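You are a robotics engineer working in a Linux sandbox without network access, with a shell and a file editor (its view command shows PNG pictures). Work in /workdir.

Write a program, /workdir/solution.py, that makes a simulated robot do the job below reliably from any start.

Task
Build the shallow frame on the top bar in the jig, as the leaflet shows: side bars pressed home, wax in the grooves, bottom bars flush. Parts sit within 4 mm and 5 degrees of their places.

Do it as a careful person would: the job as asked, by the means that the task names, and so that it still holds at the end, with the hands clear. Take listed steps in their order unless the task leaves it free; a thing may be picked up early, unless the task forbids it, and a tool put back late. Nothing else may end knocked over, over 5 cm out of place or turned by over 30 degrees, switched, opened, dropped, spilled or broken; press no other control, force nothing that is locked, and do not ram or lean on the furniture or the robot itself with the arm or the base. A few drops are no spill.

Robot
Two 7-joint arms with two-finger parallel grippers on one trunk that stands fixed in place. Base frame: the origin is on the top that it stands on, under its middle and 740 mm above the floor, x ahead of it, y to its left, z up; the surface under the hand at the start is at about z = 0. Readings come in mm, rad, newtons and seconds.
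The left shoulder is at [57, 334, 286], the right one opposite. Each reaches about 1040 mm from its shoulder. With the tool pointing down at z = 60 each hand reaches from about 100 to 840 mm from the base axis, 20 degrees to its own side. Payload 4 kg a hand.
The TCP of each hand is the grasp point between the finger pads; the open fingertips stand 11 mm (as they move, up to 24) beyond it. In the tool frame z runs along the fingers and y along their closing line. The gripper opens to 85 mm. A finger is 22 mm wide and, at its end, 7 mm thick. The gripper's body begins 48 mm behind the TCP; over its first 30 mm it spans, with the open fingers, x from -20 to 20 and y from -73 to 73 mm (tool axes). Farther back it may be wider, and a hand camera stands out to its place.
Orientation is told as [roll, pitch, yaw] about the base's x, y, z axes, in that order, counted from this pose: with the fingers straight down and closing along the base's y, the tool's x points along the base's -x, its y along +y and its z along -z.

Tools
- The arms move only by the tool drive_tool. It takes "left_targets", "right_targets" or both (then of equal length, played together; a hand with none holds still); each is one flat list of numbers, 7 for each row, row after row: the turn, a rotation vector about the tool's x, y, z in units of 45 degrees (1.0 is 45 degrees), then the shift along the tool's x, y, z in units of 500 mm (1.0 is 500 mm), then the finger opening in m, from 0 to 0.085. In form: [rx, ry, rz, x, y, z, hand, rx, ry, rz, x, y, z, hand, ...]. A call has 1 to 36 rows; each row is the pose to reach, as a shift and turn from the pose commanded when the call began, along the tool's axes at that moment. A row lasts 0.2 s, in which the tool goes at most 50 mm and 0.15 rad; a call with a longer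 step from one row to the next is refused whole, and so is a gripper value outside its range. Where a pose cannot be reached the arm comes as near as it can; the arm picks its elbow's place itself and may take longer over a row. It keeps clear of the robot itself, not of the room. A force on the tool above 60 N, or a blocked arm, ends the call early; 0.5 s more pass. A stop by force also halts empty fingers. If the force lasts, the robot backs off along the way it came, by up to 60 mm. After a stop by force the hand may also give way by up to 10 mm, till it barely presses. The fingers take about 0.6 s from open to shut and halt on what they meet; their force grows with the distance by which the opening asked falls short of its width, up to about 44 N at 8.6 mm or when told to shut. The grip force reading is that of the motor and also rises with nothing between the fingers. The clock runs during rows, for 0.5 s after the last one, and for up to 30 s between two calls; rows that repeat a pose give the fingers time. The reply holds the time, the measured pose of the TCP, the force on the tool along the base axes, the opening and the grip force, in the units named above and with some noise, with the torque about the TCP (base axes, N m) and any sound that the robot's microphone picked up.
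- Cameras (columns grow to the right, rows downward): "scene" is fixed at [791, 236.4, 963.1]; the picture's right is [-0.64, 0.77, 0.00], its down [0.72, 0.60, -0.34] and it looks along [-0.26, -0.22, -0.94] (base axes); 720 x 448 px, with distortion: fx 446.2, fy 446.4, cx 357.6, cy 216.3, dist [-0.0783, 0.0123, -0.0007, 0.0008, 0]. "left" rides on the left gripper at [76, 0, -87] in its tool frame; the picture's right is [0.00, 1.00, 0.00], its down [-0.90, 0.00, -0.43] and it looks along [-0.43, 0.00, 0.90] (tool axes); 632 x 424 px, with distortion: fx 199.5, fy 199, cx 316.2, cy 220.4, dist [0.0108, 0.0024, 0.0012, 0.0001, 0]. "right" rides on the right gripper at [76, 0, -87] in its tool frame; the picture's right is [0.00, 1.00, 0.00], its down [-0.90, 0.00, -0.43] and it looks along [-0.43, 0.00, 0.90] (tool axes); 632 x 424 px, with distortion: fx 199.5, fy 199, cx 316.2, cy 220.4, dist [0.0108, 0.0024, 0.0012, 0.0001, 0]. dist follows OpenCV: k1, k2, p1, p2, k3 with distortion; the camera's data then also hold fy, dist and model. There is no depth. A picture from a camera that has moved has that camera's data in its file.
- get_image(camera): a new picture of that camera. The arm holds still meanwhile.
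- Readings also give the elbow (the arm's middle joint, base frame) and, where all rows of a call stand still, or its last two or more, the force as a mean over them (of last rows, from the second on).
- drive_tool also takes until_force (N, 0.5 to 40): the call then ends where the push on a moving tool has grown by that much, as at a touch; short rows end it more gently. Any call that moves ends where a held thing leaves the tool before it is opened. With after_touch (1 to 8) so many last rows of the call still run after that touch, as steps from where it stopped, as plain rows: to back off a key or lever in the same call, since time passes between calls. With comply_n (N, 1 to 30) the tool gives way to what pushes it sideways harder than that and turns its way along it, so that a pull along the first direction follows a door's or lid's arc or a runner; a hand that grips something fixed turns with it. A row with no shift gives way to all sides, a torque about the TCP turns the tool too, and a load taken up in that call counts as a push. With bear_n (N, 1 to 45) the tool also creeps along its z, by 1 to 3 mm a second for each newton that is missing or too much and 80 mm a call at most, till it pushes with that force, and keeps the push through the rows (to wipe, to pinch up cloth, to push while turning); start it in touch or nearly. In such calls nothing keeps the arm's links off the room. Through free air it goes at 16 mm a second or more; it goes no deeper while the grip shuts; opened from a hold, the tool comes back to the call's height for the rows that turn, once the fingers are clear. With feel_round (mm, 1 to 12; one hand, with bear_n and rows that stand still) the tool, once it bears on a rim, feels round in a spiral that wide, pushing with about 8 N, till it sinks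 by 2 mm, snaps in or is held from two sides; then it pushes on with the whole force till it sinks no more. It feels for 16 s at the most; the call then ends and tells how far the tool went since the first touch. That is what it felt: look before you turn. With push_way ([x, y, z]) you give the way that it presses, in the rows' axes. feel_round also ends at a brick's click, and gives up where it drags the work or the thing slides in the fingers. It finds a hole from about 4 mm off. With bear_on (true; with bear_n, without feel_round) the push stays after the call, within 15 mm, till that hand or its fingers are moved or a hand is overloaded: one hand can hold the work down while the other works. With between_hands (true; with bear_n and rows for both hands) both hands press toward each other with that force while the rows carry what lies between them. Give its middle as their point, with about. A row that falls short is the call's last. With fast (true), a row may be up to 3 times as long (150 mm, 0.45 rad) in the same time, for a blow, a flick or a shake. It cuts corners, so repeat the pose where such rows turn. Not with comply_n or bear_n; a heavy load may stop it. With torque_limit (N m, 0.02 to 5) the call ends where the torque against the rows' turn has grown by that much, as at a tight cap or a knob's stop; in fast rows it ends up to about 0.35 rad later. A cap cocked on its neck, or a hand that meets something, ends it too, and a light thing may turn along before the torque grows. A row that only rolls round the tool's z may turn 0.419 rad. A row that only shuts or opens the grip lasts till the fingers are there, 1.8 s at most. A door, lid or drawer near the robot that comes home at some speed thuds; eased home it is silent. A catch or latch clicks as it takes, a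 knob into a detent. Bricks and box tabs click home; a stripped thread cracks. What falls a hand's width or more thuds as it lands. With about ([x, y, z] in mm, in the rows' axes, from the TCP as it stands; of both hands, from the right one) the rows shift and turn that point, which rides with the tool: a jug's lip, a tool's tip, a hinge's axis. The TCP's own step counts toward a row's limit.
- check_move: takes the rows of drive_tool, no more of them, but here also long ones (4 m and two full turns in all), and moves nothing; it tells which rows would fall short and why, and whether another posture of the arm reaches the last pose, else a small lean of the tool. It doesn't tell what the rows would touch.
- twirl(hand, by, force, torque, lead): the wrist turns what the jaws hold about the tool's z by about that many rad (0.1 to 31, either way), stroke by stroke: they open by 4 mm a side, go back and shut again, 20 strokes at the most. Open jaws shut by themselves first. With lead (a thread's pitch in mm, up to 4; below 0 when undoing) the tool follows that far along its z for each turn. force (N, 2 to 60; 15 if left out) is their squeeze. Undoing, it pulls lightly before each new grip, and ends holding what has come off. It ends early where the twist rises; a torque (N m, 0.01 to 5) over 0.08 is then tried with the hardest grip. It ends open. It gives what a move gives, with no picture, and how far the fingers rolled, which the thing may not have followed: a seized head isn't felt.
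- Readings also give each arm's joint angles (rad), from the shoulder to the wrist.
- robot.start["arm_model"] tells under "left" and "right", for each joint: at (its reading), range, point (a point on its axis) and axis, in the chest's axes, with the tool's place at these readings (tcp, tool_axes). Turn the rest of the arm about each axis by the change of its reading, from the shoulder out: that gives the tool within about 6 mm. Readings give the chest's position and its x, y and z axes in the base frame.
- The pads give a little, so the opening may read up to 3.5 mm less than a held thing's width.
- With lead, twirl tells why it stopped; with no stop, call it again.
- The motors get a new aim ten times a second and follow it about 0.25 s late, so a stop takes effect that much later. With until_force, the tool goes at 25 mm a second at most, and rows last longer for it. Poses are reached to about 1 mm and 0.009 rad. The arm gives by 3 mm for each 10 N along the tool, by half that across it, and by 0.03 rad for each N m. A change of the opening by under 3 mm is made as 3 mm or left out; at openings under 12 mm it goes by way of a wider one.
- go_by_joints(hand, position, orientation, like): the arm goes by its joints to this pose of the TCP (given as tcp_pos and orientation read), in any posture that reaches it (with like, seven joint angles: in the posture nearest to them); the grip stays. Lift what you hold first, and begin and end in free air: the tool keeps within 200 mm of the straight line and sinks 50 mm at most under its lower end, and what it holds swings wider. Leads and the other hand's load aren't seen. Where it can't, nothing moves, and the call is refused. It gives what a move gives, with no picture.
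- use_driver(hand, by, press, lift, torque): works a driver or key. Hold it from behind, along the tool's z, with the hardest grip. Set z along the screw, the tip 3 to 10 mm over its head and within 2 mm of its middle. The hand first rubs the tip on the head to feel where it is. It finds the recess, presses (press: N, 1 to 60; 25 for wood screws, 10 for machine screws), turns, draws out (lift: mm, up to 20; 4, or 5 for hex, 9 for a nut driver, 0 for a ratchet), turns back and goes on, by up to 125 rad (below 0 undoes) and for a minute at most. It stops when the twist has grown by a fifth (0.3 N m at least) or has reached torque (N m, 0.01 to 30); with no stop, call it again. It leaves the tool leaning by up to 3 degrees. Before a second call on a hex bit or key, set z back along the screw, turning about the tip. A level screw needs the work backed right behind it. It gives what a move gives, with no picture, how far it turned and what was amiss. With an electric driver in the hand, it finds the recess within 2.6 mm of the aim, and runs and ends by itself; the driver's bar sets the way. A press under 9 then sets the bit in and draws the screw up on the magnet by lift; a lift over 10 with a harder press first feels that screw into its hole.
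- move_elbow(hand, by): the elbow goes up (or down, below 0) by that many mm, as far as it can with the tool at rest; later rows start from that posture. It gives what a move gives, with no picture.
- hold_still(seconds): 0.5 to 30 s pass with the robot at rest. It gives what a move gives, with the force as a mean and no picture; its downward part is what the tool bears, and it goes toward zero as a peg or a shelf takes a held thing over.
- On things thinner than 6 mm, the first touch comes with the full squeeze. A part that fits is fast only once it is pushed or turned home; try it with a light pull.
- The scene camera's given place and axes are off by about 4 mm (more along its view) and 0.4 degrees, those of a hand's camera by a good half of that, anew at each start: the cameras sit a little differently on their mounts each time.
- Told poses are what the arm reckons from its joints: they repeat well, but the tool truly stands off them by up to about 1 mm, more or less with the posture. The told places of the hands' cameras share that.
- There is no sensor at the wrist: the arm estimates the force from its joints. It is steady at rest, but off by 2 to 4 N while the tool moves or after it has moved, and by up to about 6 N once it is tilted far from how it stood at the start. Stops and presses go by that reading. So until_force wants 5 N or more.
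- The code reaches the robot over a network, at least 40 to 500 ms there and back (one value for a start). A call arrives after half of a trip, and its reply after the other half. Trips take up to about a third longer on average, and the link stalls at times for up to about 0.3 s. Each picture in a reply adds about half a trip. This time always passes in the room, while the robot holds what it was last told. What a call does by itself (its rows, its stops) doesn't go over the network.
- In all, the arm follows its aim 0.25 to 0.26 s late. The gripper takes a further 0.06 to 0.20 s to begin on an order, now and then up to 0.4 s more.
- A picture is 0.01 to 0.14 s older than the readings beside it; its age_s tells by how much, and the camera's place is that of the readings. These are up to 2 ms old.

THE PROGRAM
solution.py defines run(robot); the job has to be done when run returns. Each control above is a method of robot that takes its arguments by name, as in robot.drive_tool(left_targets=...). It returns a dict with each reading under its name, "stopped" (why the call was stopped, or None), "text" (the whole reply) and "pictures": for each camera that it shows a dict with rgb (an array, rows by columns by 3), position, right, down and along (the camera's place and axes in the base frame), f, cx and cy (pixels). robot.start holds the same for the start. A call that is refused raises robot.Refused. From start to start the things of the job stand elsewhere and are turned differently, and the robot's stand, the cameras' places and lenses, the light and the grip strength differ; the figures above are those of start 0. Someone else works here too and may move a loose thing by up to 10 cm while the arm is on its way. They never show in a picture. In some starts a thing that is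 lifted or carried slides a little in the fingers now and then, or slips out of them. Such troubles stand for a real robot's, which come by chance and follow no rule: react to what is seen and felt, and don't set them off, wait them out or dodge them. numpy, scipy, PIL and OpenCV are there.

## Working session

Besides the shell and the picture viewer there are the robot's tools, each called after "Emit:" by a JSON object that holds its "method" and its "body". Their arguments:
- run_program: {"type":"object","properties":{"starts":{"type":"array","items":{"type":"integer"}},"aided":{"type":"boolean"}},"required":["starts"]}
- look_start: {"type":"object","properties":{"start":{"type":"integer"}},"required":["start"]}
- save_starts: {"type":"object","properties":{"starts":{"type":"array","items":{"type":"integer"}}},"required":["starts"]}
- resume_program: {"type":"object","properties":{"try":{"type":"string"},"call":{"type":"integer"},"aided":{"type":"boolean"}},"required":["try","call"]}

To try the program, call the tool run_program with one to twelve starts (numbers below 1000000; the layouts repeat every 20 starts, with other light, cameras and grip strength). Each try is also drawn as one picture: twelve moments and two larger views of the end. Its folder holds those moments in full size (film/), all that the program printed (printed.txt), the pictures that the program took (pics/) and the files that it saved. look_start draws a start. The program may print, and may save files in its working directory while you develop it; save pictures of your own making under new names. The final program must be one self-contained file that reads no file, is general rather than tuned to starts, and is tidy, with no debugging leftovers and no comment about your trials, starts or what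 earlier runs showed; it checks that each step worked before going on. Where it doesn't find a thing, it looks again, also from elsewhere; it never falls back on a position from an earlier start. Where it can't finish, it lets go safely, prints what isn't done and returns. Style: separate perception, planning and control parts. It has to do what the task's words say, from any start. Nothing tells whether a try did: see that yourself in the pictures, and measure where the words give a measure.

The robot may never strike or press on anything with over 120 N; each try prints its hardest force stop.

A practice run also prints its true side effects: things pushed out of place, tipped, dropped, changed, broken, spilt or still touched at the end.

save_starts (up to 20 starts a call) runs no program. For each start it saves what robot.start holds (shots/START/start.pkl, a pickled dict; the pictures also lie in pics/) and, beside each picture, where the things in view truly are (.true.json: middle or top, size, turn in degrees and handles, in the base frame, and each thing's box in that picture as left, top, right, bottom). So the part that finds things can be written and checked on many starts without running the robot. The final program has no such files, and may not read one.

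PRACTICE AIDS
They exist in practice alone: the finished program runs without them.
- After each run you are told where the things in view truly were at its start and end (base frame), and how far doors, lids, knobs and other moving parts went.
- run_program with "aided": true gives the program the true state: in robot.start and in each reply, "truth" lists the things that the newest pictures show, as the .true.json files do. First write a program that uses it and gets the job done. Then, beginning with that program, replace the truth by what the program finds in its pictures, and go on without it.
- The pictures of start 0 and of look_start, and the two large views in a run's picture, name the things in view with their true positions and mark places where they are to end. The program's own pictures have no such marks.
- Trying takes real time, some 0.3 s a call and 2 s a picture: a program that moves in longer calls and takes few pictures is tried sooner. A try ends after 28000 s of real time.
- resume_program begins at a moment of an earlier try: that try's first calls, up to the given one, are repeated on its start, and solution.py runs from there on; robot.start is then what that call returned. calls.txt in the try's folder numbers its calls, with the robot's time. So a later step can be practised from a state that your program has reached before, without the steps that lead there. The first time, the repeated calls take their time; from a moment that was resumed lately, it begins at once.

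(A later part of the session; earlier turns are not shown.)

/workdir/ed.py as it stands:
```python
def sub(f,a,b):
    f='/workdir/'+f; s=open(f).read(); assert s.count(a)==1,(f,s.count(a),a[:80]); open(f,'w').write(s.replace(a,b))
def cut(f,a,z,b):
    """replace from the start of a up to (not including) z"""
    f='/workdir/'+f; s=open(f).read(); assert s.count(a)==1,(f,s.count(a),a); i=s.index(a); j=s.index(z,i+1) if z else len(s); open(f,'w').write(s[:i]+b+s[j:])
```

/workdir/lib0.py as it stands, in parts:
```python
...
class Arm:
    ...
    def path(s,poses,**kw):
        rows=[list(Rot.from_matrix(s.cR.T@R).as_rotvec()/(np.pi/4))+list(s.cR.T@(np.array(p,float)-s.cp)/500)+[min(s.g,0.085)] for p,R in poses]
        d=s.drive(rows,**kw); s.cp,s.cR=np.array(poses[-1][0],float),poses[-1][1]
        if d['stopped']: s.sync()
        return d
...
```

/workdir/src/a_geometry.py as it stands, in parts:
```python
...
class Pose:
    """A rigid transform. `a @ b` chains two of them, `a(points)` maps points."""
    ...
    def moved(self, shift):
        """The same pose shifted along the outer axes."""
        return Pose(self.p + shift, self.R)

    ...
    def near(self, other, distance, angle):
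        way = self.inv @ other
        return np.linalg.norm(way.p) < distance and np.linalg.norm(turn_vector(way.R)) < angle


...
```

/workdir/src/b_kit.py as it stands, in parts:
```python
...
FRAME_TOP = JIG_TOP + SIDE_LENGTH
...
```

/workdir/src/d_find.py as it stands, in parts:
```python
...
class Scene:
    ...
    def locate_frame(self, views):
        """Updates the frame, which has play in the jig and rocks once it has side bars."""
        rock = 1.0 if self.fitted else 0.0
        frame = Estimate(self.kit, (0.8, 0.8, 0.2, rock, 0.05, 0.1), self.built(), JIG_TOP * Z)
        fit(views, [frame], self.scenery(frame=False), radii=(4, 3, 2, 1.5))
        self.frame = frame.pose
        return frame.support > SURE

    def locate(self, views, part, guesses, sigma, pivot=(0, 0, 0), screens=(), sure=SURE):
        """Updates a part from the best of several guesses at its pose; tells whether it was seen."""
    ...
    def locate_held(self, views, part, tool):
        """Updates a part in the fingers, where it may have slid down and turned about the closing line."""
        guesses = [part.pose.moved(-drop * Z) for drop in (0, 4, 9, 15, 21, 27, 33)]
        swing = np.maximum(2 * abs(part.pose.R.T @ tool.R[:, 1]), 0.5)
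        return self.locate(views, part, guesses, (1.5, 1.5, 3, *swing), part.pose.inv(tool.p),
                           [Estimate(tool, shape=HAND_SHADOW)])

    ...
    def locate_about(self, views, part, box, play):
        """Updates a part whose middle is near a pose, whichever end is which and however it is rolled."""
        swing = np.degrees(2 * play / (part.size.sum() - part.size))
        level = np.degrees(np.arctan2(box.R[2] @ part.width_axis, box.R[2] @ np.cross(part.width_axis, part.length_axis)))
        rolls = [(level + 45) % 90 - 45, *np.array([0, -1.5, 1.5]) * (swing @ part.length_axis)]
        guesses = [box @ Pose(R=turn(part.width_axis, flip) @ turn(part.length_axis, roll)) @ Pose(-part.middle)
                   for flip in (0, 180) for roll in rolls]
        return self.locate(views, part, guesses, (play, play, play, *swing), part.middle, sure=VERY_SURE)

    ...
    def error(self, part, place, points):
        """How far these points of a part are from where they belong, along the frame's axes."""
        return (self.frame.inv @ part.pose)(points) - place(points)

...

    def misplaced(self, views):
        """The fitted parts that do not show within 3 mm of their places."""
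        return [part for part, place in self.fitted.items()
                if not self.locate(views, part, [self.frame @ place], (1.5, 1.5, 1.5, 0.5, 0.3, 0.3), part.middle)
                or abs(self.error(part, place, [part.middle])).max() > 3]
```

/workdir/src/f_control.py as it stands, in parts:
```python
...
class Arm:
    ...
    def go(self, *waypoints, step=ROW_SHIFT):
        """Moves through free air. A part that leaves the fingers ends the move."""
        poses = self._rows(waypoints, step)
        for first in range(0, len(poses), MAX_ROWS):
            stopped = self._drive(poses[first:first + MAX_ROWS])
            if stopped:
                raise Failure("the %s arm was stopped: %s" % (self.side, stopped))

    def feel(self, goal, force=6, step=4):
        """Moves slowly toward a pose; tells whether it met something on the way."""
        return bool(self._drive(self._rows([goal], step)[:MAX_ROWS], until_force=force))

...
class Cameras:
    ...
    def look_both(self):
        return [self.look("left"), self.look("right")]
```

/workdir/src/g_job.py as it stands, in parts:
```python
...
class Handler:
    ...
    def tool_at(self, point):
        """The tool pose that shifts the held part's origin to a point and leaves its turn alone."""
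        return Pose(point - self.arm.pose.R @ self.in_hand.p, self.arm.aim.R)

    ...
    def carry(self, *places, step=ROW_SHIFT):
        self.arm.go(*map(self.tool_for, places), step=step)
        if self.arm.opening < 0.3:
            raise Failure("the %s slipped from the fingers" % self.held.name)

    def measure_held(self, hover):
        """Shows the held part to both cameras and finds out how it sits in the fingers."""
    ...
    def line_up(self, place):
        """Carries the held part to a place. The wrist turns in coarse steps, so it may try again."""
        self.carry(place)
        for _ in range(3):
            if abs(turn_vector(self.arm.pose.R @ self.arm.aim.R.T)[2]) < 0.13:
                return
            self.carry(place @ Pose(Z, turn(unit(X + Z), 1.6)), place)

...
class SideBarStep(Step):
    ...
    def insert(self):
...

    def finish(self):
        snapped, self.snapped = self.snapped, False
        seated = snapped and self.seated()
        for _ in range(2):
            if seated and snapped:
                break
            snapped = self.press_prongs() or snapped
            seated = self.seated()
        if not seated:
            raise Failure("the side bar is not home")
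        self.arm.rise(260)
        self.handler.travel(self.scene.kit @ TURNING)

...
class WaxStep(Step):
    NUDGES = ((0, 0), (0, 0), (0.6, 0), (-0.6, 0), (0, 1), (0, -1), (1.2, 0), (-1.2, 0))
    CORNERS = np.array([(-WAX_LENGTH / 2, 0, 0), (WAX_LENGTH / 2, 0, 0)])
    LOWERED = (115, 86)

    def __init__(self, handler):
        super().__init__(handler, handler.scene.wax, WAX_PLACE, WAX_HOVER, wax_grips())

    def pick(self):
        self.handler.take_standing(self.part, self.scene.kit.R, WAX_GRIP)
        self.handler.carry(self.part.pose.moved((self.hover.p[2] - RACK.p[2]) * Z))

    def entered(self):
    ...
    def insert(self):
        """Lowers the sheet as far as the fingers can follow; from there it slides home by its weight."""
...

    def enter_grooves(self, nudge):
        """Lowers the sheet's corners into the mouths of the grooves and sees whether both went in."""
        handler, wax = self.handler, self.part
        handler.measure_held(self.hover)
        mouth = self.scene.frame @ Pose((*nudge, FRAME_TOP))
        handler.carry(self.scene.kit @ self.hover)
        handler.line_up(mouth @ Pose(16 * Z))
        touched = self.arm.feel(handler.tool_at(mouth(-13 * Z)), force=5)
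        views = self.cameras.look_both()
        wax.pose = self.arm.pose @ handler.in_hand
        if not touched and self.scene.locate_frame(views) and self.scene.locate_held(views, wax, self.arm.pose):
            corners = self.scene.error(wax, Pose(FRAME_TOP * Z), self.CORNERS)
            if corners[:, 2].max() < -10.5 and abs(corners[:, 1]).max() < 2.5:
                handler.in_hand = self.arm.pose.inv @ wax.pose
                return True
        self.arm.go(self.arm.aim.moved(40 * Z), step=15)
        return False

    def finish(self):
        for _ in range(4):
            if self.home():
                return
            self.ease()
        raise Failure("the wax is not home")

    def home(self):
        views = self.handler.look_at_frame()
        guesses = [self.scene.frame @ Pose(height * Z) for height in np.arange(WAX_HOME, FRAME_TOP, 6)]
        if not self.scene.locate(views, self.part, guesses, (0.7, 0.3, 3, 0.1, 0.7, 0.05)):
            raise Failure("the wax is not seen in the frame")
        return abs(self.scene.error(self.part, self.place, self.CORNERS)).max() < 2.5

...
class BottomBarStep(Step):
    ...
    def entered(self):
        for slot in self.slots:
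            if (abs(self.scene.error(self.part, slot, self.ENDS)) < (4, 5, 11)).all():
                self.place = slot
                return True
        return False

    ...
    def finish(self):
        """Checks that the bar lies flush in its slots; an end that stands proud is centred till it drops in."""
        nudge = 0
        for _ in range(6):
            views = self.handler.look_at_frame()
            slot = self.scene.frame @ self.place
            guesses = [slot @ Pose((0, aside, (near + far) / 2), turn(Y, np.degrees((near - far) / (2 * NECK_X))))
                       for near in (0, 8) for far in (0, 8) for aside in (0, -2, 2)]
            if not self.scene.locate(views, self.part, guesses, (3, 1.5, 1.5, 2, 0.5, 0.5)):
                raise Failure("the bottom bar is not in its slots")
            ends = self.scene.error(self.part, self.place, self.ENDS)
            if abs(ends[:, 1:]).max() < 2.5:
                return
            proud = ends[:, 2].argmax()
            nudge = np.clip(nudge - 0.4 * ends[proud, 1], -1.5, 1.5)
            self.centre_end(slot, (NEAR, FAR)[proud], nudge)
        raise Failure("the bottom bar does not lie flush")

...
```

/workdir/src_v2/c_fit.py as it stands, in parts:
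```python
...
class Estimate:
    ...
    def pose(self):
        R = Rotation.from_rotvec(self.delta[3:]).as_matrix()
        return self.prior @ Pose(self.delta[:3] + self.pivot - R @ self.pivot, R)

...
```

```bash
cd /workdir && for d in runs/035_start42 runs/031_start3 runs/032_start41 runs/035_start43 runs/035_start49; do echo == $d; grep -B9 "enter_grooves ->" $d/log.txt | grep -v "locate ->" | cut -c1-230; done
```

```text
== runs/035_start42
164#112     drive_tool [558.6, -5.8, 276.9] [ 0.  -0.1  0.2] f [-0.4, -1.1, 0.0] m [0.09, 0.03, 0.12] w 2.0  [559.0, -6.0, 238.0] y-180.0 t0 z[175.0, 300.0]
165#113     drive_tool [578.9, 31.3, 270.8] [ 0.  -0.1  0.1] f [0.3, -1.2, 0.2] m [0.05, 0.16, 0.01] w 2.0  [579.0, 31.0, 232.0] y-180.0 t0 z[169.0, 294.0]
166#114     drive_tool [579.5, 32.2, 270.6] [0.  0.  0.1] f [-1.6, 0.5, 0.8] m [-0.01, -0.33, 0.07] w 2.0  [580.0, 32.0, 232.0] y-180.0 t0 z[169.0, 294.0]
167#115     drive_tool [579.2, 31.5, 271.7] [-0.1  0.   0. ] f [-0.4, 0.5, -0.6] m [-0.23, 0.04, 0.1] w 2.0  [580.0, 32.0, 233.0] y-180.0 t0 z[170.0, 295.0]
169#116     drive_tool [580.0, 32.4, 243.7] [-0.1  0.6  0.1] f [1.3, 0.0, 2.6] m [-0.18, 0.4, 0.18] w 2.0  [580.0, 32.0, 205.0] y-180.0 t1 z[139.0, 270.0]
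169#118 locate_frame -> True [-0.6  0.5 -0.1] [-0.01, 0.05, -0.03] sup [0.88]
169#118 locate_held -> True wax sheet sup 0.94 centre [578.9  35.  202.8] rel [ -1.    1.5 140.9] [-0.8, 0.96, -0.25] | [580.0, 32.0, 205.0] y-180.0 t1 z[139.0, 270.0]
171#119     drive_tool [579.6, 31.8, 282.4] [-0.1  0.   0. ] f [-0.1, -0.7, -0.1] m [0.16, -0.05, 0.06] w 2.0  [580.0, 32.0, 244.0] y-180.0 t1 z[180.0, 307.0]
171#119 enter_grooves -> False ((0, 0),)
--
172#122 locate_held -> True wax sheet sup 0.93 centre [558.4  -5.8 238.2] rel [-21.3 -38.5 176.2] [0.07, 0.7, 0.05] | [558.0, -6.0, 238.0] y-180.0 t1 z[174.0, 302.0]
172#122 measure_held ->  
173#123     drive_tool [559.3, -6.1, 277.3] [ 0.  -0.5  0.1] f [-0.6, -0.7, 1.2] m [0.02, -0.03, 0.12] w 2.0  [560.0, -6.0, 238.0] y-180.0 t0 z[176.0, 301.0]
174#124     drive_tool [578.5, 32.1, 270.2] [ 0.1 -0.5  0. ] f [-0.8, -0.1, 0.2] m [-0.06, -0.07, 0.08] w 2.0  [579.0, 32.0, 231.0] y-180.0 t0 z[169.0, 294.0]
176#125     drive_tool [579.6, 31.7, 243.6] [-0.1  0.1  0.2] f [1.1, -0.5, 4.0] m [-0.01, 0.38, 0.16] w 2.0  [580.0, 32.0, 205.0] y-180.0 t1 z[139.0, 270.0]
176#127 locate_frame -> True [-0.6  0.5 -0. ] [0.06, 0.06, 0.05] sup [0.87]
176#127 locate_held -> True wax sheet sup 0.91 centre [579.3  32.6 204.3] rel [ -1.   -0.1 142.3] [-0.18, 1.25, 0.19] | [580.0, 32.0, 205.0] y-180.0 t1 z[139.0, 270.0]
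178#128     drive_tool [578.5, 31.1, 282.6] [ 0.  -0.5  0. ] f [0.0, -0.4, -0.3] m [-0.06, 0.22, 0.03] w 2.0  [579.0, 31.0, 244.0] y-180.0 t1 z[180.0, 308.0]
178#128 enter_grooves -> False ((0, 0),)
--
179#131 locate_held -> True wax sheet sup 0.93 centre [558.5  -5.9 237.1] rel [-21.3 -38.9 175. ] [0.04, 0.78, 0.09] | [559.0, -7.0, 237.0] y-180.0 t1 z[173.0, 301.0]
179#131 measure_held ->  
181#132     drive_tool [558.3, -6.8, 277.3] [ 0.1 -1.2  0.1] f [0.1, -1.3, -1.1] m [0.08, 0.09, -0.01] w 2.0  [559.0, -7.0, 238.0] y-180.0 t0 z[176.0, 301.0]
182#133     drive_tool [578.8, 33.0, 271.0] [ 0.1 -1.3  0.1] f [0.2, -0.2, 0.2] m [-0.09, 0.16, 0.15] w 2.0  [579.0, 33.0, 232.0] y-180.0 t0 z[170.0, 294.0]
184#134     drive_tool [579.0, 32.6, 243.6] [ 0.  -1.9  0.1] f [-1.0, -1.4, 3.3] m [0.17, -0.32, 0.28] w 2.0  [580.0, 33.0, 205.0] y-180.0 t1 z[140.0, 270.0]
184#136 locate_frame -> True [ 0.4  0.4 -0.2] [0.05, 0.06, -0.0] sup [0.89]
184#136 locate_held -> True wax sheet sup 0.92 centre [579.9  33.5 204.4] rel [  1.2   0.9 142.6] [-0.05, -1.08, 0.18] | [580.0, 33.0, 205.0] y-180.0 t1 z[139.0, 270.0]
186#137     drive_tool [578.6, 32.4, 282.1] [ 0.1 -1.2  0.1] f [-0.6, -0.9, -1.4] m [0.11, 0.06, 0.07] w 2.0  [580.0, 33.0, 243.0] y-180.0 t0 z[180.0, 307.0]
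186#137 enter_grooves -> False ((0.6, 0),)
--
187#140 locate_held -> True wax sheet sup 0.92 centre [559.2  -5.5 238. ] rel [-20.1 -38.1 176.1] [0.13, -0.37, 0.14] | [559.0, -6.0, 238.0] y-180.0 t0 z[174.0, 301.0]
187#140 measure_held ->  
188#141     drive_tool [558.4, -6.6, 276.4] [ 0.1 -0.6  0.1] f [-0.3, -0.2, 0.8] m [-0.09, 0.08, 0.14] w 2.0  [559.0, -7.0, 237.0] y-180.0 t0 z[175.0, 300.0]
189#142     drive_tool [577.7, 31.2, 271.1] [-0.1 -0.7  0. ] f [-0.9, -0.4, 0.3] m [0.04, -0.05, 0.03] w 2.0  [578.0, 31.0, 232.0] y-180.0 t0 z[170.0, 294.0]
191#143     drive_tool [579.2, 32.1, 243.2] [ 0.  -0.1  0.1] f [2.3, -0.2, 2.8] m [-0.06, 0.66, 0.04] w 2.0  [578.0, 32.0, 205.0] y-180.0 t4 z[131.0, 278.0]
191#145 locate_frame -> True [ 0.2  0.5 -0.1] [0.07, 0.03, -0.03] sup [0.88]
191#145 locate_held -> True wax sheet sup 0.89 centre [577.9  33.  204. ] rel [ -6.1   0.4 142.3] [-0.13, 4.09, 0.19] | [578.0, 32.0, 204.0] y-180.0 t4 z[130.0, 278.0]
193#146     drive_tool [578.4, 31.4, 282.0] [ 0.  -0.7  0. ] f [-0.6, 0.0, -0.9] m [-0.03, -0.06, -0.02] w 2.0  [578.0, 32.0, 243.0] y-180.0 t3 z[171.0, 316.0]
193#146 enter_grooves -> False ((-0.6, 0),)
--
194#149 locate_held -> True wax sheet sup 0.89 centre [558.   -6.  238.3] rel [-25.4 -38.8 176.4] [-0.01, 3.4, 0.17] | [558.0, -7.0, 238.0] y-180.0 t3 z[167.0, 310.0]
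194#149 measure_held ->  
196#150     drive_tool [557.2, -6.6, 275.0] [ 0.1 -4.  -0.1] f [-0.2, -0.6, 0.4] m [0.01, 0.06, 0.07] w 2.0  [559.0, -7.0, 236.0] y180.0 t0 z[174.0, 299.0]
197#151     drive_tool [577.4, 32.7, 270.8] [-0.2 -4.3 -0.2] f [-0.7, -1.4, -0.3] m [0.12, -0.04, 0.02] w 2.0  [579.0, 33.0, 232.0] y180.0 t0 z[170.0, 294.0]
199#152     drive_tool [577.3, 33.8, 240.6] [-0.1 -4.3 -0.1] f [-0.9, 0.2, 1.2] m [-0.1, 0.0, 0.21] w 2.0  [579.0, 34.0, 202.0] y180.0 t0 z[140.0, 265.0]
199#154 locate_frame -> True [ 0.3  0.4 -0.1] [-0.37, 0.04, -0.04] sup [0.93]
199#154 locate_held -> True wax sheet sup 0.89 centre [578.5  36.  200.9] rel [ -0.8   1.8 139. ] [-0.26, -0.38, -0.5] | [579.0, 34.0, 202.0] y180.0 t0 z[140.0, 265.0]
201#155     drive_tool [577.3, 32.9, 281.3] [-0.1 -4.3 -0.1] f [-0.9, -1.1, -0.4] m [-0.03, 0.0, 0.04] w 2.0  [579.0, 33.0, 243.0] y180.0 t0 z[180.0, 305.0]
201#155 enter_grooves -> False ((0, 1),)
--
202#158 measure_held ->  
203#159     drive_tool [558.0, -6.6, 276.9] [-0.1 -4.3 -0.1] f [-0.6, -1.0, 0.3] m [-0.03, 0.1, 0.05] w 2.0  [560.0, -7.0, 238.0] y180.0 t0 z[176.0, 301.0]
204#160     drive_tool [577.9, 32.0, 270.3] [-0.2 -4.3 -0.1] f [0.5, -0.2, 0.2] m [-0.09, 0.04, 0.15] w 2.0  [580.0, 32.0, 232.0] y180.0 t0 z[169.0, 294.0]
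205#161     drive_tool [578.2, 32.0, 271.0] [-0.1 -4.4 -0.1] f [0.9, -0.2, -1.0] m [-0.02, 0.2, -0.08] w 2.0  [580.0, 32.0, 233.0] y180.0 t0 z[170.0, 295.0]
206#162     drive_tool [578.3, 31.9, 270.9] [-0.1 -4.3  0. ] f [-0.1, -0.4, -0.4] m [0.0, 0.23, -0.04] w 2.0  [580.0, 32.0, 232.0] y-180.0 t0 z[170.0, 295.0]
208#163     drive_tool [578.1, 32.1, 241.3] [ 0.  -4.3  0.1] f [-0.7, 1.0, -0.2] m [-0.19, 0.11, 0.17] w 2.0  [580.0, 32.0, 203.0] y-180.0 t0 z[140.0, 265.0]
208#165 locate_frame -> True [ 0.3  0.4 -0.2] [-0.0, 0.03, -0.05] sup [0.9]
208#165 locate_held -> True wax sheet sup 0.93 centre [579.4  34.7 201. ] rel [  0.1   1.4 139.2] [-0.64, -0.32, -0.29] | [580.0, 32.0, 203.0] y-180.0 t0 z[140.0, 265.0]
208#165 enter_grooves -> True ((0, -1),)
== runs/031_start3
182#115 locate_held -> True wax sheet sup 0.87 centre [559.7  -5.4 238.5] rel [-18.6 -38.2 176.4] [-0.56, 0.21, -0.23] | [561.0, -6.0, 238.0] y-180.0 t0 z[175.0, 300.0]
182#115 measure_held ->  
184#116     drive_tool [557.4, -5.3, 277.5] [ 0.  -0.4  0.6] f [0.2, -1.6, 0.9] m [0.38, 0.08, 0.07] w 2.0  [560.0, -5.0, 238.0] y-179.0 t0 z[175.0, 300.0]
184#117     drive_tool [576.7, 32.0, 272.3] [-0.1 -0.1  0.3] f [-1.5, -0.4, -0.7] m [0.02, -0.34, 0.05] w 2.0  [579.0, 32.0, 232.0] y-180.0 t0 z[170.0, 294.0]
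187#118     drive_tool [577.3, 33.3, 243.7] [ 0.  -0.8  0.5] f [-1.1, -1.9, 2.1] m [0.28, -0.29, 0.02] w 2.0  [580.0, 33.0, 204.0] y-179.0 t1 z[138.0, 270.0]
187#120 locate_frame -> True [0.1 0.7 0.1] [-0.01, 0.02, 0.05] sup [0.86]
187#120 locate_held -> True wax sheet sup 0.85 centre [578.8  33.6 204.4] rel [  1.3   1.1 142.4] [-0.15, -1.23, 0.47] | [580.0, 33.0, 204.0] y-179.0 t1 z[138.0, 270.0]
189#121     drive_tool [577.0, 33.4, 282.1] [ 0.  -0.1  0.4] f [0.5, -1.1, -2.2] m [0.1, 0.06, -0.06] w 2.0  [579.0, 33.0, 242.0] y-180.0 t1 z[178.0, 306.0]
189#121 enter_grooves -> False ((0, 0),)
190#122     drive_tool [557.8, -5.9, 276.8] [ 0.  -0.1  0.4] f [0.2, 2.3, -1.0] m [-0.38, -0.09, 0.01] w 2.0  [560.0, -6.0, 237.0] y-180.0 t1 z[173.0, 301.0]
190#124 locate_frame -> True [0.3 0.7 0. ] [-0.09, 0.0, 0.02] sup [0.79]
190#124 locate_held -> True wax sheet sup 0.87 centre [559.1  -5.8 237.8] rel [-19.  -38.5 175.7] [-0.08, -0.71, 0.23] | [560.0, -6.0, 237.0] y-180.0 t1 z[173.0, 301.0]
190#124 measure_held ->  
193#125     drive_tool [557.1, -6.0, 277.1] [0.2 0.6 0.4] f [-0.6, 1.2, -0.6] m [-0.14, -0.16, 0.01] w 2.0  [559.0, -6.0, 237.0] y-180.0 t0 z[175.0, 299.0]
194#126     drive_tool [577.2, 32.9, 271.0] [-0.3  0.5  0.3] f [-0.5, -0.1, -1.9] m [-0.09, -0.12, 0.01] w 2.0  [579.0, 33.0, 231.0] y-180.0 t0 z[168.0, 293.0]
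196#127     drive_tool [577.9, 33.0, 247.1] [-0.2  0.6  0.3] f [0.5, -1.4, 0.8] m [0.24, 0.12, 0.07] w 2.0 TOUCH [579.0, 33.0, 207.0] y-180.0 t0 z[145.0, 270.0]
198#130     drive_tool [577.4, 33.3, 288.2] [-0.2  0.5  0.3] f [1.5, -0.8, -0.5] m [0.06, 0.2, -0.04] w 2.0  [579.0, 33.0, 248.0] y-180.0 t0 z[186.0, 310.0]
198#130 enter_grooves -> False ((0, 0),)
--
199#133 locate_held -> True wax sheet sup 0.88 centre [558.3  -5.9 238.8] rel [-20.1 -38.7 176.7] [-0.34, 0.4, 0.53] | [559.0, -6.0, 238.0] y-180.0 t0 z[176.0, 300.0]
199#133 measure_held ->  
201#134     drive_tool [558.4, -5.4, 278.1] [ 0.1  0.1 -0.2] f [1.1, -0.9, -0.9] m [0.18, 0.17, 0.01] w 2.0  [560.0, -5.0, 238.0] y180.0 t0 z[175.0, 301.0]
202#135     drive_tool [577.2, 33.0, 270.9] [ 0.   0.1 -0.2] f [-0.7, -0.9, -0.3] m [0.06, -0.14, 0.1] w 2.0  [579.0, 33.0, 231.0] y180.0 t0 z[168.0, 294.0]
204#136     drive_tool [578.4, 33.8, 242.2] [ 0.1  0.1 -0.1] f [-1.0, -0.9, 0.4] m [0.04, -0.13, 0.01] w 2.0  [580.0, 34.0, 202.0] y180.0 t0 z[140.0, 265.0]
204#138 locate_frame -> True [-0.9  0.6  0.1] [-0.73, 0.03, 0.04] sup [0.82]
204#138 locate_held -> True wax sheet sup 0.82 centre [579.   33.9 203.3] rel [  1.2  -0.2 141.2] [0.61, -0.1, -0.06] | [580.0, 34.0, 203.0] y180.0 t0 z[140.0, 266.0]
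204#138 enter_grooves -> True ((0.6, 0),)
== runs/032_start41
194#118 locate_held -> True wax sheet sup 0.92 centre [560.4  -5.5 231.5] rel [-19.5 -38.8 169.2] [-0.32, 0.02, -0.06] | [560.0, -6.0, 231.0] y-180.0 t0 z[169.0, 293.0]
194#118 measure_held ->  
196#119     drive_tool [558.7, -5.6, 283.2] [0.4 0.  0.1] f [-0.1, 0.9, -0.7] m [-0.04, -0.08, 0.1] w 2.0  [559.0, -6.0, 237.0] y-180.0 t0 z[175.0, 299.0]
198#120     drive_tool [579.7, 33.1, 279.6] [ 0.  -0.3  0.3] f [0.5, -1.0, -0.8] m [0.21, 0.16, -0.06] w 2.0  [581.0, 33.0, 234.0] y-180.0 t0 z[171.0, 296.0]
200#121     drive_tool [579.0, 33.1, 251.7] [ 0.1 -0.9  0.3] f [-1.5, 0.5, 1.7] m [-0.16, -0.53, 0.14] w 2.0  [580.0, 33.0, 205.0] y-180.0 t1 z[141.0, 270.0]
200#123 locate_frame -> True [ 0.6  0.1 -0.1] [-0.21, -0.01, -0.05] sup [0.8]
200#123 locate_held -> True wax sheet sup 0.93 centre [580.2  33.6 205.3] rel [  1.3   0.7 143.4] [0.15, -0.99, 0.3] | [580.0, 33.0, 205.0] y-180.0 t1 z[140.0, 270.0]
203#124     drive_tool [579.0, 33.7, 289.3] [ 0.1 -0.3  0.3] f [-0.1, -0.9, 1.4] m [0.12, -0.05, -0.04] w 2.0  [580.0, 34.0, 243.0] y-180.0 t0 z[180.0, 306.0]
203#124 enter_grooves -> False ((0, 0),)
--
204#127 locate_held -> True wax sheet sup 0.84 centre [559.5  -5.4 238.3] rel [-20.4 -37.9 176. ] [0.24, -0.12, 0.14] | [559.0, -6.0, 238.0] y-180.0 t0 z[176.0, 300.0]
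204#127 measure_held ->  
207#128     drive_tool [558.7, -6.2, 284.1] [0.4 0.  0.3] f [-0.2, 0.5, 1.4] m [0.04, -0.04, 0.12] w 2.0  [560.0, -6.0, 238.0] y-180.0 t0 z[176.0, 300.0]
208#129     drive_tool [579.3, 33.1, 278.4] [0.4 0.  0.3] f [0.2, -0.2, -0.5] m [0.1, -0.05, 0.12] w 2.0  [580.0, 33.0, 232.0] y-180.0 t0 z[170.0, 295.0]
210#130     drive_tool [579.4, 33.1, 249.8] [0.3 0.  0.3] f [0.2, -1.5, 0.3] m [0.31, 0.09, 0.1] w 2.0  [580.0, 33.0, 203.0] y-180.0 t0 z[141.0, 266.0]
210#132 locate_frame -> True [ 0.5  0.2 -0. ] [-0.64, -0.02, -0.03] sup [0.81]
210#132 locate_held -> True wax sheet sup 0.90 centre [579.9  33.6 203.6] rel [  0.4  -0.2 141.6] [0.84, -0.31, 0.09] | [580.0, 33.0, 203.0] y-180.0 t0 z[141.0, 266.0]
210#132 enter_grooves -> True ((0, 0),)
== runs/035_start43
297#173 locate_frame -> True [ 0.6 -0.   0.1] [-0.06, 0.03, -0.07] sup [0.81]
297#173 locate_held -> True wax sheet sup 0.96 centre [560.1  -4.5 238.6] rel [-19.8 -37.7 176.4] [-0.04, 0.03, -0.19] | [560.0, -5.0, 238.0] y180.0 t0 z[176.0, 300.0]
297#173 measure_held ->  
299#174     drive_tool [558.8, -4.6, 277.0] [ 0.  -0.1  0.2] f [-0.4, 0.8, -1.0] m [-0.09, -0.02, -0.01] w 2.0  [560.0, -5.0, 238.0] y-180.0 t0 z[175.0, 300.0]
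300#175     drive_tool [578.4, 33.6, 270.3] [ 0.  -0.1  0.2] f [-1.1, -0.1, 0.0] m [0.03, -0.2, -0.02] w 2.0  [579.0, 33.0, 231.0] y-180.0 t0 z[169.0, 293.0]
301#176     drive_tool [579.2, 33.3, 271.7] [ 0.1 -0.2  0.1] f [0.2, 0.5, -0.8] m [-0.05, 0.03, 0.01] w 2.0  [580.0, 33.0, 232.0] y-180.0 t0 z[170.0, 294.0]
304#177     drive_tool [579.4, 33.0, 245.4] [ 0.1 -0.6  0.2] f [-1.8, 0.4, 2.0] m [0.05, -0.12, 0.01] w 2.0 TOUCH [581.0, 33.0, 206.0] y-180.0 t1 z[141.0, 270.0]
306#180     drive_tool [579.6, 33.4, 285.6] [ 0.  -0.3  0.2] f [0.1, 0.3, -0.9] m [-0.03, 0.15, -0.05] w 2.0  [580.0, 33.0, 246.0] y-180.0 t1 z[182.0, 310.0]
306#180 enter_grooves -> False ((0, 0),)
--
307#183 locate_held -> True wax sheet sup 0.96 centre [559.9  -5.  239. ] rel [-19.5 -37.6 176.9] [0.06, -0.4, 0.27] | [560.0, -5.0, 238.0] y-180.0 t1 z[175.0, 302.0]
307#183 measure_held ->  
310#184     drive_tool [558.9, -4.4, 276.6] [ 0.2 -0.1 -0.2] f [-0.3, 0.1, -0.7] m [-0.04, 0.03, -0.09] w 2.0  [560.0, -5.0, 237.0] y180.0 t0 z[174.0, 300.0]
311#185     drive_tool [579.7, 33.0, 271.0] [ 0.1  0.  -0.2] f [-1.4, 0.2, 0.8] m [-0.01, -0.05, 0.04] w 2.0  [581.0, 33.0, 231.0] y180.0 t0 z[169.0, 294.0]
314#186     drive_tool [579.3, 32.4, 242.4] [ 0.2 -0.1 -0.1] f [-0.5, 0.5, 0.5] m [-0.07, -0.02, -0.01] w 2.0  [580.0, 32.0, 203.0] y180.0 t0 z[140.0, 266.0]
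314#188 locate_frame -> True [ 0.5 -0.3  0.1] [-0.15, 0.02, -0.03] sup [0.85]
314#188 locate_held -> True wax sheet sup 0.81 centre [579.8  33.  203.2] rel [  0.2   0.1 141.2] [0.17, -0.14, 0.01] | [580.0, 32.0, 203.0] y180.0 t0 z[140.0, 265.0]
314#188 enter_grooves -> True ((0, 0),)
== runs/035_start49
268#265     drive_tool [559.2, -6.2, 278.4] [ 0.  -0.2  0.1] f [3.0, 1.7, -0.4] m [-0.3, 0.34, -0.03] w 2.0  [560.0, -6.0, 238.0] y-180.0 t0 z[176.0, 300.0]
268#267 locate_frame -> True [0.9 0.2 0.1] [-0.03, -0.0, 0.07] sup [0.82]
268#267 locate_held -> True wax sheet sup 0.94 centre [559.3  -6.  238.5] rel [-20.6 -38.5 176.4] [-0.07, 0.03, -0.03] | [560.0, -7.0, 238.0] y-180.0 t0 z[175.0, 300.0]
268#267 measure_held ->  
270#268     drive_tool [559.1, -6.4, 277.7] [ 0.1 -0.2  0.1] f [1.6, 0.7, -1.5] m [-0.15, 0.16, 0.0] w 2.0  [560.0, -7.0, 237.0] y-180.0 t0 z[175.0, 299.0]
271#269     drive_tool [580.4, 31.5, 271.4] [ 0.  -0.2  0.2] f [-1.0, -0.6, -1.0] m [0.12, -0.2, -0.01] w 2.0  [581.0, 31.0, 231.0] y-180.0 t0 z[169.0, 293.0]
273#270     drive_tool [580.0, 31.4, 247.7] [ 0.2 -0.4  0.3] f [-0.1, -0.6, -0.7] m [0.08, -0.02, 0.11] w 2.0 TOUCH [581.0, 31.0, 207.0] y-180.0 t0 z[144.0, 270.0]
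275#273     drive_tool [580.0, 31.1, 287.2] [ 0.2 -0.3  0.3] f [-0.5, -1.7, -3.4] m [0.22, -0.1, -0.01] w 2.0  [581.0, 31.0, 247.0] y-180.0 t0 z[184.0, 309.0]
275#273 enter_grooves -> False ((0, 0),)
--
276#276 locate_held -> True wax sheet sup 0.93 centre [560.   -6.2 238.8] rel [-19.7 -38.5 176.7] [0.13, -0.18, 0.07] | [561.0, -6.0, 238.0] y-180.0 t0 z[175.0, 300.0]
276#276 measure_held ->  
279#277     drive_tool [559.7, -6.5, 276.6] [ 0.2 -0.3  0.3] f [-0.1, 2.5, -0.3] m [-0.38, -0.14, -0.06] w 2.0  [561.0, -6.0, 236.0] y-180.0 t0 z[174.0, 299.0]
279#278     drive_tool [580.0, 30.9, 270.8] [ 0.1 -0.2  0.2] f [0.6, 0.0, -1.0] m [-0.04, 0.08, 0.11] w 2.0  [581.0, 31.0, 230.0] y-180.0 t0 z[168.0, 293.0]
282#279     drive_tool [579.8, 31.7, 241.9] [ 0.2 -0.3  0.3] f [0.7, -0.4, 1.7] m [0.01, 0.02, 0.07] w 2.0  [581.0, 32.0, 202.0] y-180.0 t0 z[139.0, 264.0]
282#281 locate_frame -> True [0.8 0.1 0. ] [-0.0, -0.01, 0.05] sup [0.87]
282#281 locate_held -> True wax sheet sup 0.83 centre [580.1  32.  202.5] rel [  0.4  -0.2 140.5] [0.01, -0.1, 0.14] | [581.0, 32.0, 202.0] y-180.0 t0 z[139.0, 264.0]
282#281 enter_grooves -> True ((0, 0),)
```

```bash
cd /workdir && for d in runs/031_* runs/032_* runs/035_*; do echo "$d $(tail -12 $d/log.txt | grep 'locate ->' | tail -5 | awk '{printf "%s:%s:%s ", $4,$5,$8}')"; done; tail -12 runs/035_start40/log.txt | cut -c1-200; grep -n "DROP\|landed" runs/035_start45/log.txt | cut -c1-200; head -c 1500 dev.py
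```

```text
runs/031_start12 True:side:0.68 True:side:0.86 True:wax:0.73 True:bottom:0.90 True:bottom:0.88 
runs/031_start18 True:side:0.92 True:side:0.80 True:wax:0.85 True:bottom:0.98 True:bottom:0.94 
runs/031_start2 True:side:0.78 True:side:0.80 True:wax:0.64 True:bottom:0.89 True:bottom:0.95 
runs/031_start3 True:side:0.82 True:side:0.83 True:wax:0.68 True:bottom:0.96 True:bottom:0.91 
runs/031_start31 True:side:0.91 True:side:0.82 True:wax:0.94 True:bottom:1.00 True:bottom:0.94 
runs/031_start34 True:side:0.78 True:side:0.81 True:wax:0.67 True:bottom:0.90 True:bottom:0.85 
runs/032_start40 
runs/032_start41 True:side:0.80 True:side:0.79 True:wax:0.69 True:bottom:0.94 True:bottom:0.85 
runs/032_start42 True:side:0.92 True:side:0.86 True:wax:0.76 True:bottom:0.87 True:bottom:0.90 
runs/032_start43 
runs/032_start44 True:side:0.74 True:side:0.80 True:wax:0.81 True:bottom:1.00 True:bottom:0.98 
runs/032_start45 
runs/032_start46 True:side:0.87 True:side:0.79 True:wax:0.89 True:bottom:0.92 True:bottom:0.93 
runs/032_start47 True:wax:0.97 True:bottom:0.95 True:bottom:0.95 True:bottom:1.00 True:bottom:1.00 
runs/032_start48 True:side:0.73 True:side:0.82 True:wax:0.75 True:bottom:0.89 True:bottom:0.95 
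runs/032_start49 True:bottom:0.98 True:bottom:0.98 True:bottom:0.73 True:bottom:0.84 False:bottom:0.68 
runs/032_start52 
runs/032_start54 True:bottom:0.90 False:side:0.49 False:side:0.19 False:side:0.19 
runs/035_start40 True:side:0.87 True:side:0.78 False:wax:0.00 True:bottom:0.99 True:bottom:0.98 
runs/035_start42 True:side:0.85 True:side:0.83 True:wax:0.87 True:bottom:0.86 True:bottom:0.83 
runs/035_start43 True:side:0.78 True:side:0.81 True:wax:0.70 True:bottom:0.93 True:bottom:0.88 
runs/035_start45 True:bottom:1.00 True:bottom:0.97 False:bottom:0.60 True:bottom:0.83 False:bottom:0.56 
runs/035_start49 True:side:0.75 True:side:0.78 True:wax:0.82 True:bottom:0.92 True:bottom:0.83 
runs/035_start52 True:side:0.70 True:side:0.78 True:wax:0.74 True:bottom:0.89 True:bottom:0.93 
runs/035_start54 True:side:0.77 True:side:0.84 True:wax:0.78 True:bottom:0.95 True:bottom:0.97 
357#220     drive_tool [540.5, 32.8, 310.1] [ 0.1 -0.2  0.1] f [-0.1, -0.6, -0.9] m [0.25, 0.14, 0.39] w 0.0  
357#222 locate_frame -> True [ 0.4 -0.5 -0.1] [-0.03, -0.04, -0.13] sup [0.8]
357#222 locate -> True bottom bar sup 0.92 centre [579.8  37.7 150.1] rel [ -1.3   6.1 150.2] [0.04, -0.02, 0.02] | [579.0, 38.0, 150.0] y180.0 t0 z[146.0, 154.0]
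357#222 finish ->  bottom bar sup 0.92 centre [579.8  37.7 150.1] rel [ -1.3   6.1 150.2] [0.04, -0.02, 0.02] | [579.0, 38.0, 150.0] y180.0 t0 z[146.0, 154.0]
360#223     drive_tool [541.0, 32.5, 310.2] [0.1 0.1 0.1] f [-0.9, -0.8, -1.4] m [0.14, -0.05, 0.2] w 0.0  
360#225 locate_frame -> True [ 0.4 -0.4 -0.1] [-0.05, -0.03, -0.1] sup [0.83]
360#225 locate -> True side bar sup 0.87 centre [754.5  31.8  84.2] rel [173.4   0.3  14.2] [0.08, 0.03, 0.01] | [754.0, 32.0, 84.0] y0.0 t0 z[15.0, 154.0]
360#225 locate -> True side bar sup 0.78 centre [407.7  31.9  84.4] rel [-173.5    0.3   14.6] [0.15, 0.02, 0.02] | [407.0, 32.0, 84.0] y180.0 t0 z[15.0, 154.0]
360#225 locate -> False wax sheet sup 0.00 centre [581.1  32.2  87.8] rel [ 0.   0.3 25.9] [-0.19, -0.01, 0.05] | [581.0, 32.0, 88.0] y180.0 t0 z[26.0, 150.0]
360#225 locate -> True bottom bar sup 0.99 centre [581.   25.7 149.9] rel [ -0.1  -6.  150. ] [0.09, -0.02, -0.02] | [580.0, 26.0, 150.0] y180.0 t0 z[146.0, 154.0]
360#225 locate -> True bottom bar sup 0.98 centre [579.8  37.8 150. ] rel [ -1.2   6.  150.1] [0.03, 0.0, 0.03] | [579.0, 38.0, 150.0] y180.0 t0 z[146.0, 154.0]
360#225 FAIL out of place: wax sheet
93:112#75 DROP w 168 [ -0.  -69.6 175.9]
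94:114#76    landed [([583.0, -38.0, 70.0], 180.0, 3, [8.0, 132.0])]
192:206#139 DROP b1 319 [  0.6  -6.2 172.1]
193:207#140    landed [([581.0, 26.0, 155.0], -180.0, 56, [149.0, 160.0]), ([580.0, 77.0, 18.0], 180.0, 0, [14.0, 22.0])]
import pickle,glob,time,os
_src=''.join(open(f).read() for f in sorted(glob.glob('/workdir/src/[a-z]_*.py')))
exec(compile(_src,'all','exec'))
np.set_printoptions(precision=2,suppress=True,linewidth=170)
R0_=np.diag([-1.,1.,-1.])
def toolpose(s,h): return Pose(s[h+'_tcp_pos'],Rotation.from_euler('xyz',s[h+'_orientation']).as_matrix()@R0_)
def ld(run,name):
    f=sorted(glob.glob('/workdir/runs/%s/*%s.pkl'%(run,name)))[0]; return pickle.load(open(f,'rb'))
def mkview(d,mount,slack=(0,)*6,hands=('left',)):
    p=list(d['pictures'].values())[0]; s=d['state']
    v=View(p,mount,[Estimate(toolpose(s,h),shape=gripper_shape(s[h+'_grip_width'])) for h in hands],slack); v.state=s; v.truth=d.get('truth'); return v
def overlay(view,things,scenery=(),crop=None,sc=3,radius=1.5,title=''):
    x0,y0,x1,y1=crop or (0,0,*view.size)
    im=cv2.resize(np.ascontiguousarray(view.rgb[y0:y1,x0:x1,::-1]),None,fx=sc,fy=sc,interpolation=cv2.INTER_CUBIC)
    w=list(things)+list(scenery)
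    for i in range(len(things)):
        g=EdgeSamples(view,w,i)
        if not len(g.local): continue
        _,px,ac,_=g.locate(); off,st=g.match(radius); ex=g.contrast
        for p,a,o,s,e in zip(px,ac,off,st,ex):
            q=((p-[x0,y0]+0.5)*sc-0.5); ok=s>max(0.15*e,5); t=a[::-1]*[1,-1]*sc*0.8
            col=(0,0,255) if not ok else (0,255,0) if abs(o)<0.35 else (0,255,255) if abs(o)<0.7 else (255,0,255)
            cv2.line(im,tuple(int(v) for v in np.round((q-t)*16)),tuple(int(v) for v in np.round((q+t)*16)),co
```

```bash
cd /workdir && cp -r src src_v3 && cat > e1.py <<'EOF'
import sys; sys.path.insert(0,'/workdir')
from ed import *
cut('src/g_job.py','    def enter_grooves(self, nudge):','    def finish(self):\n        for _ in range(4):\n            if self.home()','''    def enter_grooves(self, nudge):
        """Works the sheet's corners past the ledges at the mouths of the grooves, and sees whether both went in."""
        handler, wax = self.handler, self.part
        handler.measure_held(self.hover)
        mouth = self.scene.frame @ Pose((*nudge, FRAME_TOP))
        handler.carry(self.scene.kit @ self.hover)
        handler.line_up(mouth @ Pose(16 * Z))
        self.arm.feel(handler.tool_at(mouth(-10.5 * Z)), force=5)
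        self.arm.go(*(self.arm.aim.moved(mouth.R[:, 0] * along) for along in self.WIGGLE))
        self.arm.feel(handler.tool_at(mouth(-15 * Z)), force=5)
        views = self.cameras.look_both()
        wax.pose = self.arm.pose @ handler.in_hand
        if self.scene.locate_frame(views) and self.scene.locate_held(views, wax, self.arm.pose):
            corners = self.scene.error(wax, Pose(FRAME_TOP * Z), self.CORNERS)
            if corners[:, 2].max() < -10.5 and abs(corners[:, 1]).max() < 4:
                handler.in_hand = self.arm.pose.inv @ wax.pose
                return True
        self.arm.go(self.arm.aim.moved(40 * Z), step=15)
        return False

''')
sub('src/g_job.py','''    LOWERED = (115, 86)
''','''    WIGGLE = (1.5, 1.5, 1.5, 0, -1.5, -1.5, -1.5, 0)
    LOWERED = (115, 86)
''')
sub('src/g_job.py','''        for slot in self.slots:
            if (abs(self.scene.error(self.part, slot, self.ENDS)) < (4, 5, 11)).all():
''','''        square = self.part.pose.near(Pose(self.part.pose.p, self.scene.frame.R), 1, 15)
        for slot in self.slots:
            if square and (abs(self.scene.error(self.part, slot, self.ENDS)) < (4, 5, 11)).all():
''')
sub('src/g_job.py','''            if not self.scene.locate(views, self.part, guesses, (3, 1.5, 1.5, 2, 0.5, 0.5)):''','''            if not self.scene.locate(views, self.part, guesses + [self.part.pose], (3, 1.5, 1.5, 2, 0.5, 0.5)):''')
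cut('src/d_find.py','    def misplaced(self, views):',None,'''    def misplaced(self, views):
        """The fitted bars that do not show within 3 mm of their places; they box the wax in and hide its edges."""
        bars = {part: place for part, place in self.fitted.items() if part is not self.wax}
        return [bar for bar, place in bars.items()
                if not self.locate(views, bar, [self.frame @ place], (1.5, 1.5, 1.5, 0.5, 0.3, 0.3), bar.middle)
                or abs(self.error(bar, place, [bar.middle])).max() > 3]
''')
sub('src/d_find.py','''        level = np.degrees(np.arctan2(box.R[2] @ part.width_axis, box.R[2] @ np.cross(part.width_axis, part.length_axis)))
''','''        up = box.R[2]
        level = np.degrees(np.arctan2(up @ part.width_axis, up @ np.cross(part.width_axis, part.length_axis)))
''')
EOF
python e1.py && ./mk.sh 0 && sed -n 190,260p runs/035_start45/log.txt | cut -c1-200 | head -50; sed -n 136,146p runs/035_start45/calls.txt | cut -c1-150
```

```text
built
202#138 measure_held ->  
206#139     drive_tool [581.1, 26.6, 194.3] [-0.3 -0.2  0.1] f [-0.6, 0.9, 0.2] m [0.09, 0.02, 0.13] w 14.7  [581.0, 26.0, 155.0] y-180.0 t56 z[149.0, 160.0]
206#139 DROP b1 319 [  0.6  -6.2 172.1]
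207#140    landed [([581.0, 26.0, 155.0], -180.0, 56, [149.0, 160.0]), ([580.0, 77.0, 18.0], 180.0, 0, [14.0, 22.0])]
207#140     drive_tool [581.1, 26.7, 194.3] [-0.3 -0.2  0.1] f [-0.5, 0.9, 0.3] m [0.1, 0.06, 0.11] w 0.0  [581.0, 26.0, 155.0] y-180.0 t56 z[149.0, 160.0]
207#140 FAIL a part slipped from the fingers
209#141     drive_tool [581.1, 26.6, 194.3] [-0.3 -0.2  0.1] f [-0.7, 0.8, 0.3] m [0.11, 0.01, 0.13] w 14.0  
210#142     drive_tool [580.6, 26.5, 300.8] [-0.3 -0.2  0.1] f [0.7, -0.5, 0.5] m [0.36, 0.13, 0.04] w 14.0  
211#143     drive_tool [560.0, 163.4, 340.5] [-0.2 -0.3  0. ] f [-1.0, -0.6, 0.7] m [0.41, -0.09, 0.18] w 0.0  
215#144     drive_tool [560.2, 162.5, 340.7] [ -0.2  -0.1 -89.8] f [0.5, -0.9, 0.8] m [0.3, 0.15, 0.22] w 0.0  
216#145     drive_tool [540.2, 202.1, 331.1] [  0.   -0.2 -89.7] f [0.6, 0.7, 0.1] m [0.12, 0.19, 0.2] w 0.0  
216#146     drive_tool [540.2, 202.7, 330.1] [ -0.2  -0.1 -89.7] f [1.1, -0.1, 0.4] m [0.18, 0.33, 0.23] w 0.0  
220#148     drive_tool [410.6, 72.8, 330.4] [0.2 0.  0.4] f [-0.7, 0.4, 0.6] m [0.1, -0.01, 0.01] w 0.0  
222#150     drive_tool [560.3, -28.3, 329.5] [0.2 0.3 0.1] f [-0.6, -0.3, 1.4] m [0.19, 0.09, 0.22] w 0.0  
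224#152     drive_tool [640.5, 92.8, 300.5] [0.  0.1 0.2] f [0.4, 0.1, -0.2] m [0.1, 0.05, 0.14] w 0.0  
226#154     drive_tool [681.0, -6.8, 280.7] [  0.2 -14.9   0.1] f [0.1, -0.3, 0.7] m [0.21, 0.22, 0.04] w 0.0  
226#156 locate -> True bottom bar sup 0.95 centre [579.7  78.   18.1] rel [-1.2 45.8 18. ] [-0.02, -0.96, 0.55] | [580.0, 77.0, 18.0] y180.0 t0 z[14.0, 22.0]
226#156 locate -> True bottom bar sup 0.94 centre [579.1  77.8  17.8] rel [-1.8 45.6 17.6] [-0.02, -0.11, 0.22] | [580.0, 77.0, 18.0] y180.0 t0 z[14.0, 22.0]
226#156 locate -> True bottom bar sup 0.98 centre [579.8  78.2  18.4] rel [-1.1 46.  18.3] [-0.02, -0.95, 0.55] | [580.0, 77.0, 18.0] y180.0 t0 z[14.0, 22.0]
226#156 locate -> True bottom bar sup 0.98 centre [581.4  77.8  17.9] rel [ 0.6 45.6 17.8] [-0.02, -0.07, 0.29] | [580.0, 77.0, 18.0] y180.0 t0 z[14.0, 22.0]
226#156 locate -> False bottom bar sup 0.22 centre [543.5   1.    0. ] rel [-37.6 -31.1  -0.1] [-0.02, -0.04, -3.12] | [580.0, 77.0, 18.0] y180.0 t0 z[14.0, 22.0]
226#156 find_bottom_bars ->  ['[-1.3 45.5 17.8] [0.0, -0.07, 0.28]']
226#156 look_around ->  
226#156 locate -> True bottom bar sup 0.87 centre [581.6  27.  154.9] rel [  0.5  -5.2 154.8] [0.03, -156.11, -89.32] | [581.0, 26.0, 155.0] y-180.0 t56 z[149.0, 160.0]
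226#156 locate_about -> True bottom bar sup 0.87 centre [581.6  27.  154.9] rel [  0.5  -5.2 154.8] [0.03, -156.11, -89.32] | [581.0, 26.0, 155.0] y-180.0 t56 z[149.0, 160.0]
226#156 locate_anywhere -> True bottom bar sup 0.87 centre [581.6  27.  154.9] rel [  0.5  -5.2 154.8] [0.03, -156.11, -89.32] | [581.0, 26.0, 155.0] y-180.0 t56 z[149.0, 160.0]
233#157     drive_tool [540.4, 31.6, 310.0] [-0.1 -0.1  0.2] f [1.5, 0.1, 1.6] m [0.19, 0.3, 0.07] w 0.0  
233#159 locate_frame -> True [ 0.4 -0.2  0. ] [-0.18, 0.01, 0.07] sup [0.8]
233#159 locate -> True bottom bar sup 0.76 centre [580.5  29.2 152.2] rel [ -0.4  -3.4 152.2] [-1.84, -0.37, -0.14] | [581.0, 26.0, 155.0] y-180.0 t56 z[149.0, 160.0]
237#160     drive_tool [722.5, 26.2, 197.7] [ -0.1 -20.    0.2] f [-0.3, -0.9, 0.2] m [0.23, 0.14, 0.23] w 23.9  
238#161     drive_tool [723.1, 26.5, 182.5] [ -0.1 -19.9   0.2] f [0.0, -0.2, 1.4] m [0.19, 0.27, 0.34] w 23.9  
240#162     drive_tool [723.6, 26.0, 185.9] [ -0.2 -20.1   0.2] f [-0.3, -0.7, 4.7] m [0.2, 0.19, 0.32] w 0.0  
241#163     drive_tool [723.3, 25.7, 182.0] [ -0.2 -20.1   0.2] f [0.4, -0.4, 1.2] m [0.11, 0.24, 0.27] w 14.0  
242#164     drive_tool [723.2, 26.2, 241.9] [ -0.3 -20.    0.3] f [0.9, -0.7, 0.3] m [0.35, 0.27, 0.07] w 14.0  
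242#164 centre_end ->  (1, np.float64(-0.8896464553327204))
244#165     drive_tool [539.9, 32.2, 311.4] [ 0.1 -0.2  0. ] f [0.6, -0.4, 2.0] m [0.35, 0.09, 0.07] w 14.0  
244#167 locate_frame -> True [ 0.4 -0.3  0.1] [-0.2, -0.01, -0.01] sup [0.63]
244#167 locate -> False bottom bar sup 0.54 centre [580.5  29.2 152.2] rel [ -0.3  -3.3 152.1] [-1.83, -0.35, -0.06] | [581.0, 25.0, 155.0] y-180.0 t41 z[149.0, 160.0]
244#167 FAIL the bottom bar is not in its slots
247#168     drive_tool [560.3, 161.8, 339.7] [0.1 0.  0. ] f [1.0, 0.5, 0.7] m [0.12, 0.15, 0.22] w 0.0  
251#169     drive_tool [560.6, 162.2, 340.5] [  0.1   0.1 -90.1] f [-0.5, 0.5, 0.3] m [0.1, -0.01, 0.16] w 0.0  
252#170     drive_tool [539.7, 202.5, 331.2] [  0.2   0.  -90.1] f [0.3, 0.3, 0.0] m [0.15, -0.01, 0.08] w 0.0  
253#171     drive_tool [539.9, 202.3, 331.0] [  0.1   0.  -90.1] f [0.1, 0.5, 0.0] m [0.11, -0.08, 0.07] w 0.0  
256#173     drive_tool [410.7, 72.3, 330.1] [0.1 0.1 0.2] f [0.2, 0.1, 0.4] m [0.11, 0.05, 0.17] w 0.0  
258#175     drive_tool [559.8, -27.8, 329.9] [0.1 0.3 0.1] f [0.7, -0.3, 1.3] m [0.11, 0.04, 0.03] w 0.0  
260#177     drive_tool [640.0, 92.7, 300.3] [-0.2  0.3  0. ] f [-0.7, -0.6, 0.7] m [0.12, -0.1, 0.06] w 0.0  
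261#179     drive_tool [680.6, -7.3, 280.7] [  0.4 -15.    0. ] f [0.7, -0.8, 1.2] m [0.24, 0.26, 0.06] w 0.0  
261#181 locate -> True bottom bar sup 0.99 centre [579.3  77.8  18.2] rel [-1.5 45.7 18.2] [0.2, -1.0, 0.35] | [580.0, 77.0, 18.0] y180.0 t0 z[14.0, 22.0]
261#181 locate -> True bottom bar sup 0.97 centre [579.5  77.4  17.8] rel [-1.3 45.3 17.8] [0.2, -0.11, 0.05] | [580.0, 77.0, 18.0] y180.0 t0 z[14.0, 22.0]
261#181 locate -> False bottom bar sup 0.37 centre [541.4  -0.9   0. ] rel [-39.5 -32.9  -0.2] [0.2, 0.01, -3.05] | [580.0, 77.0, 18.0] y180.0 t0 z[14.0, 22.0]
136 202.5 s drive_tool
137 202.6 s get_image
138 202.8 s get_image
139 205.5 s drive_tool
140 207.3 s drive_tool
141 208.7 s drive_tool
142 209.9 s drive_tool
143 211.4 s drive_tool
144 214.6 s drive_tool
145 215.6 s drive_tool
146 216.4 s drive_tool
```

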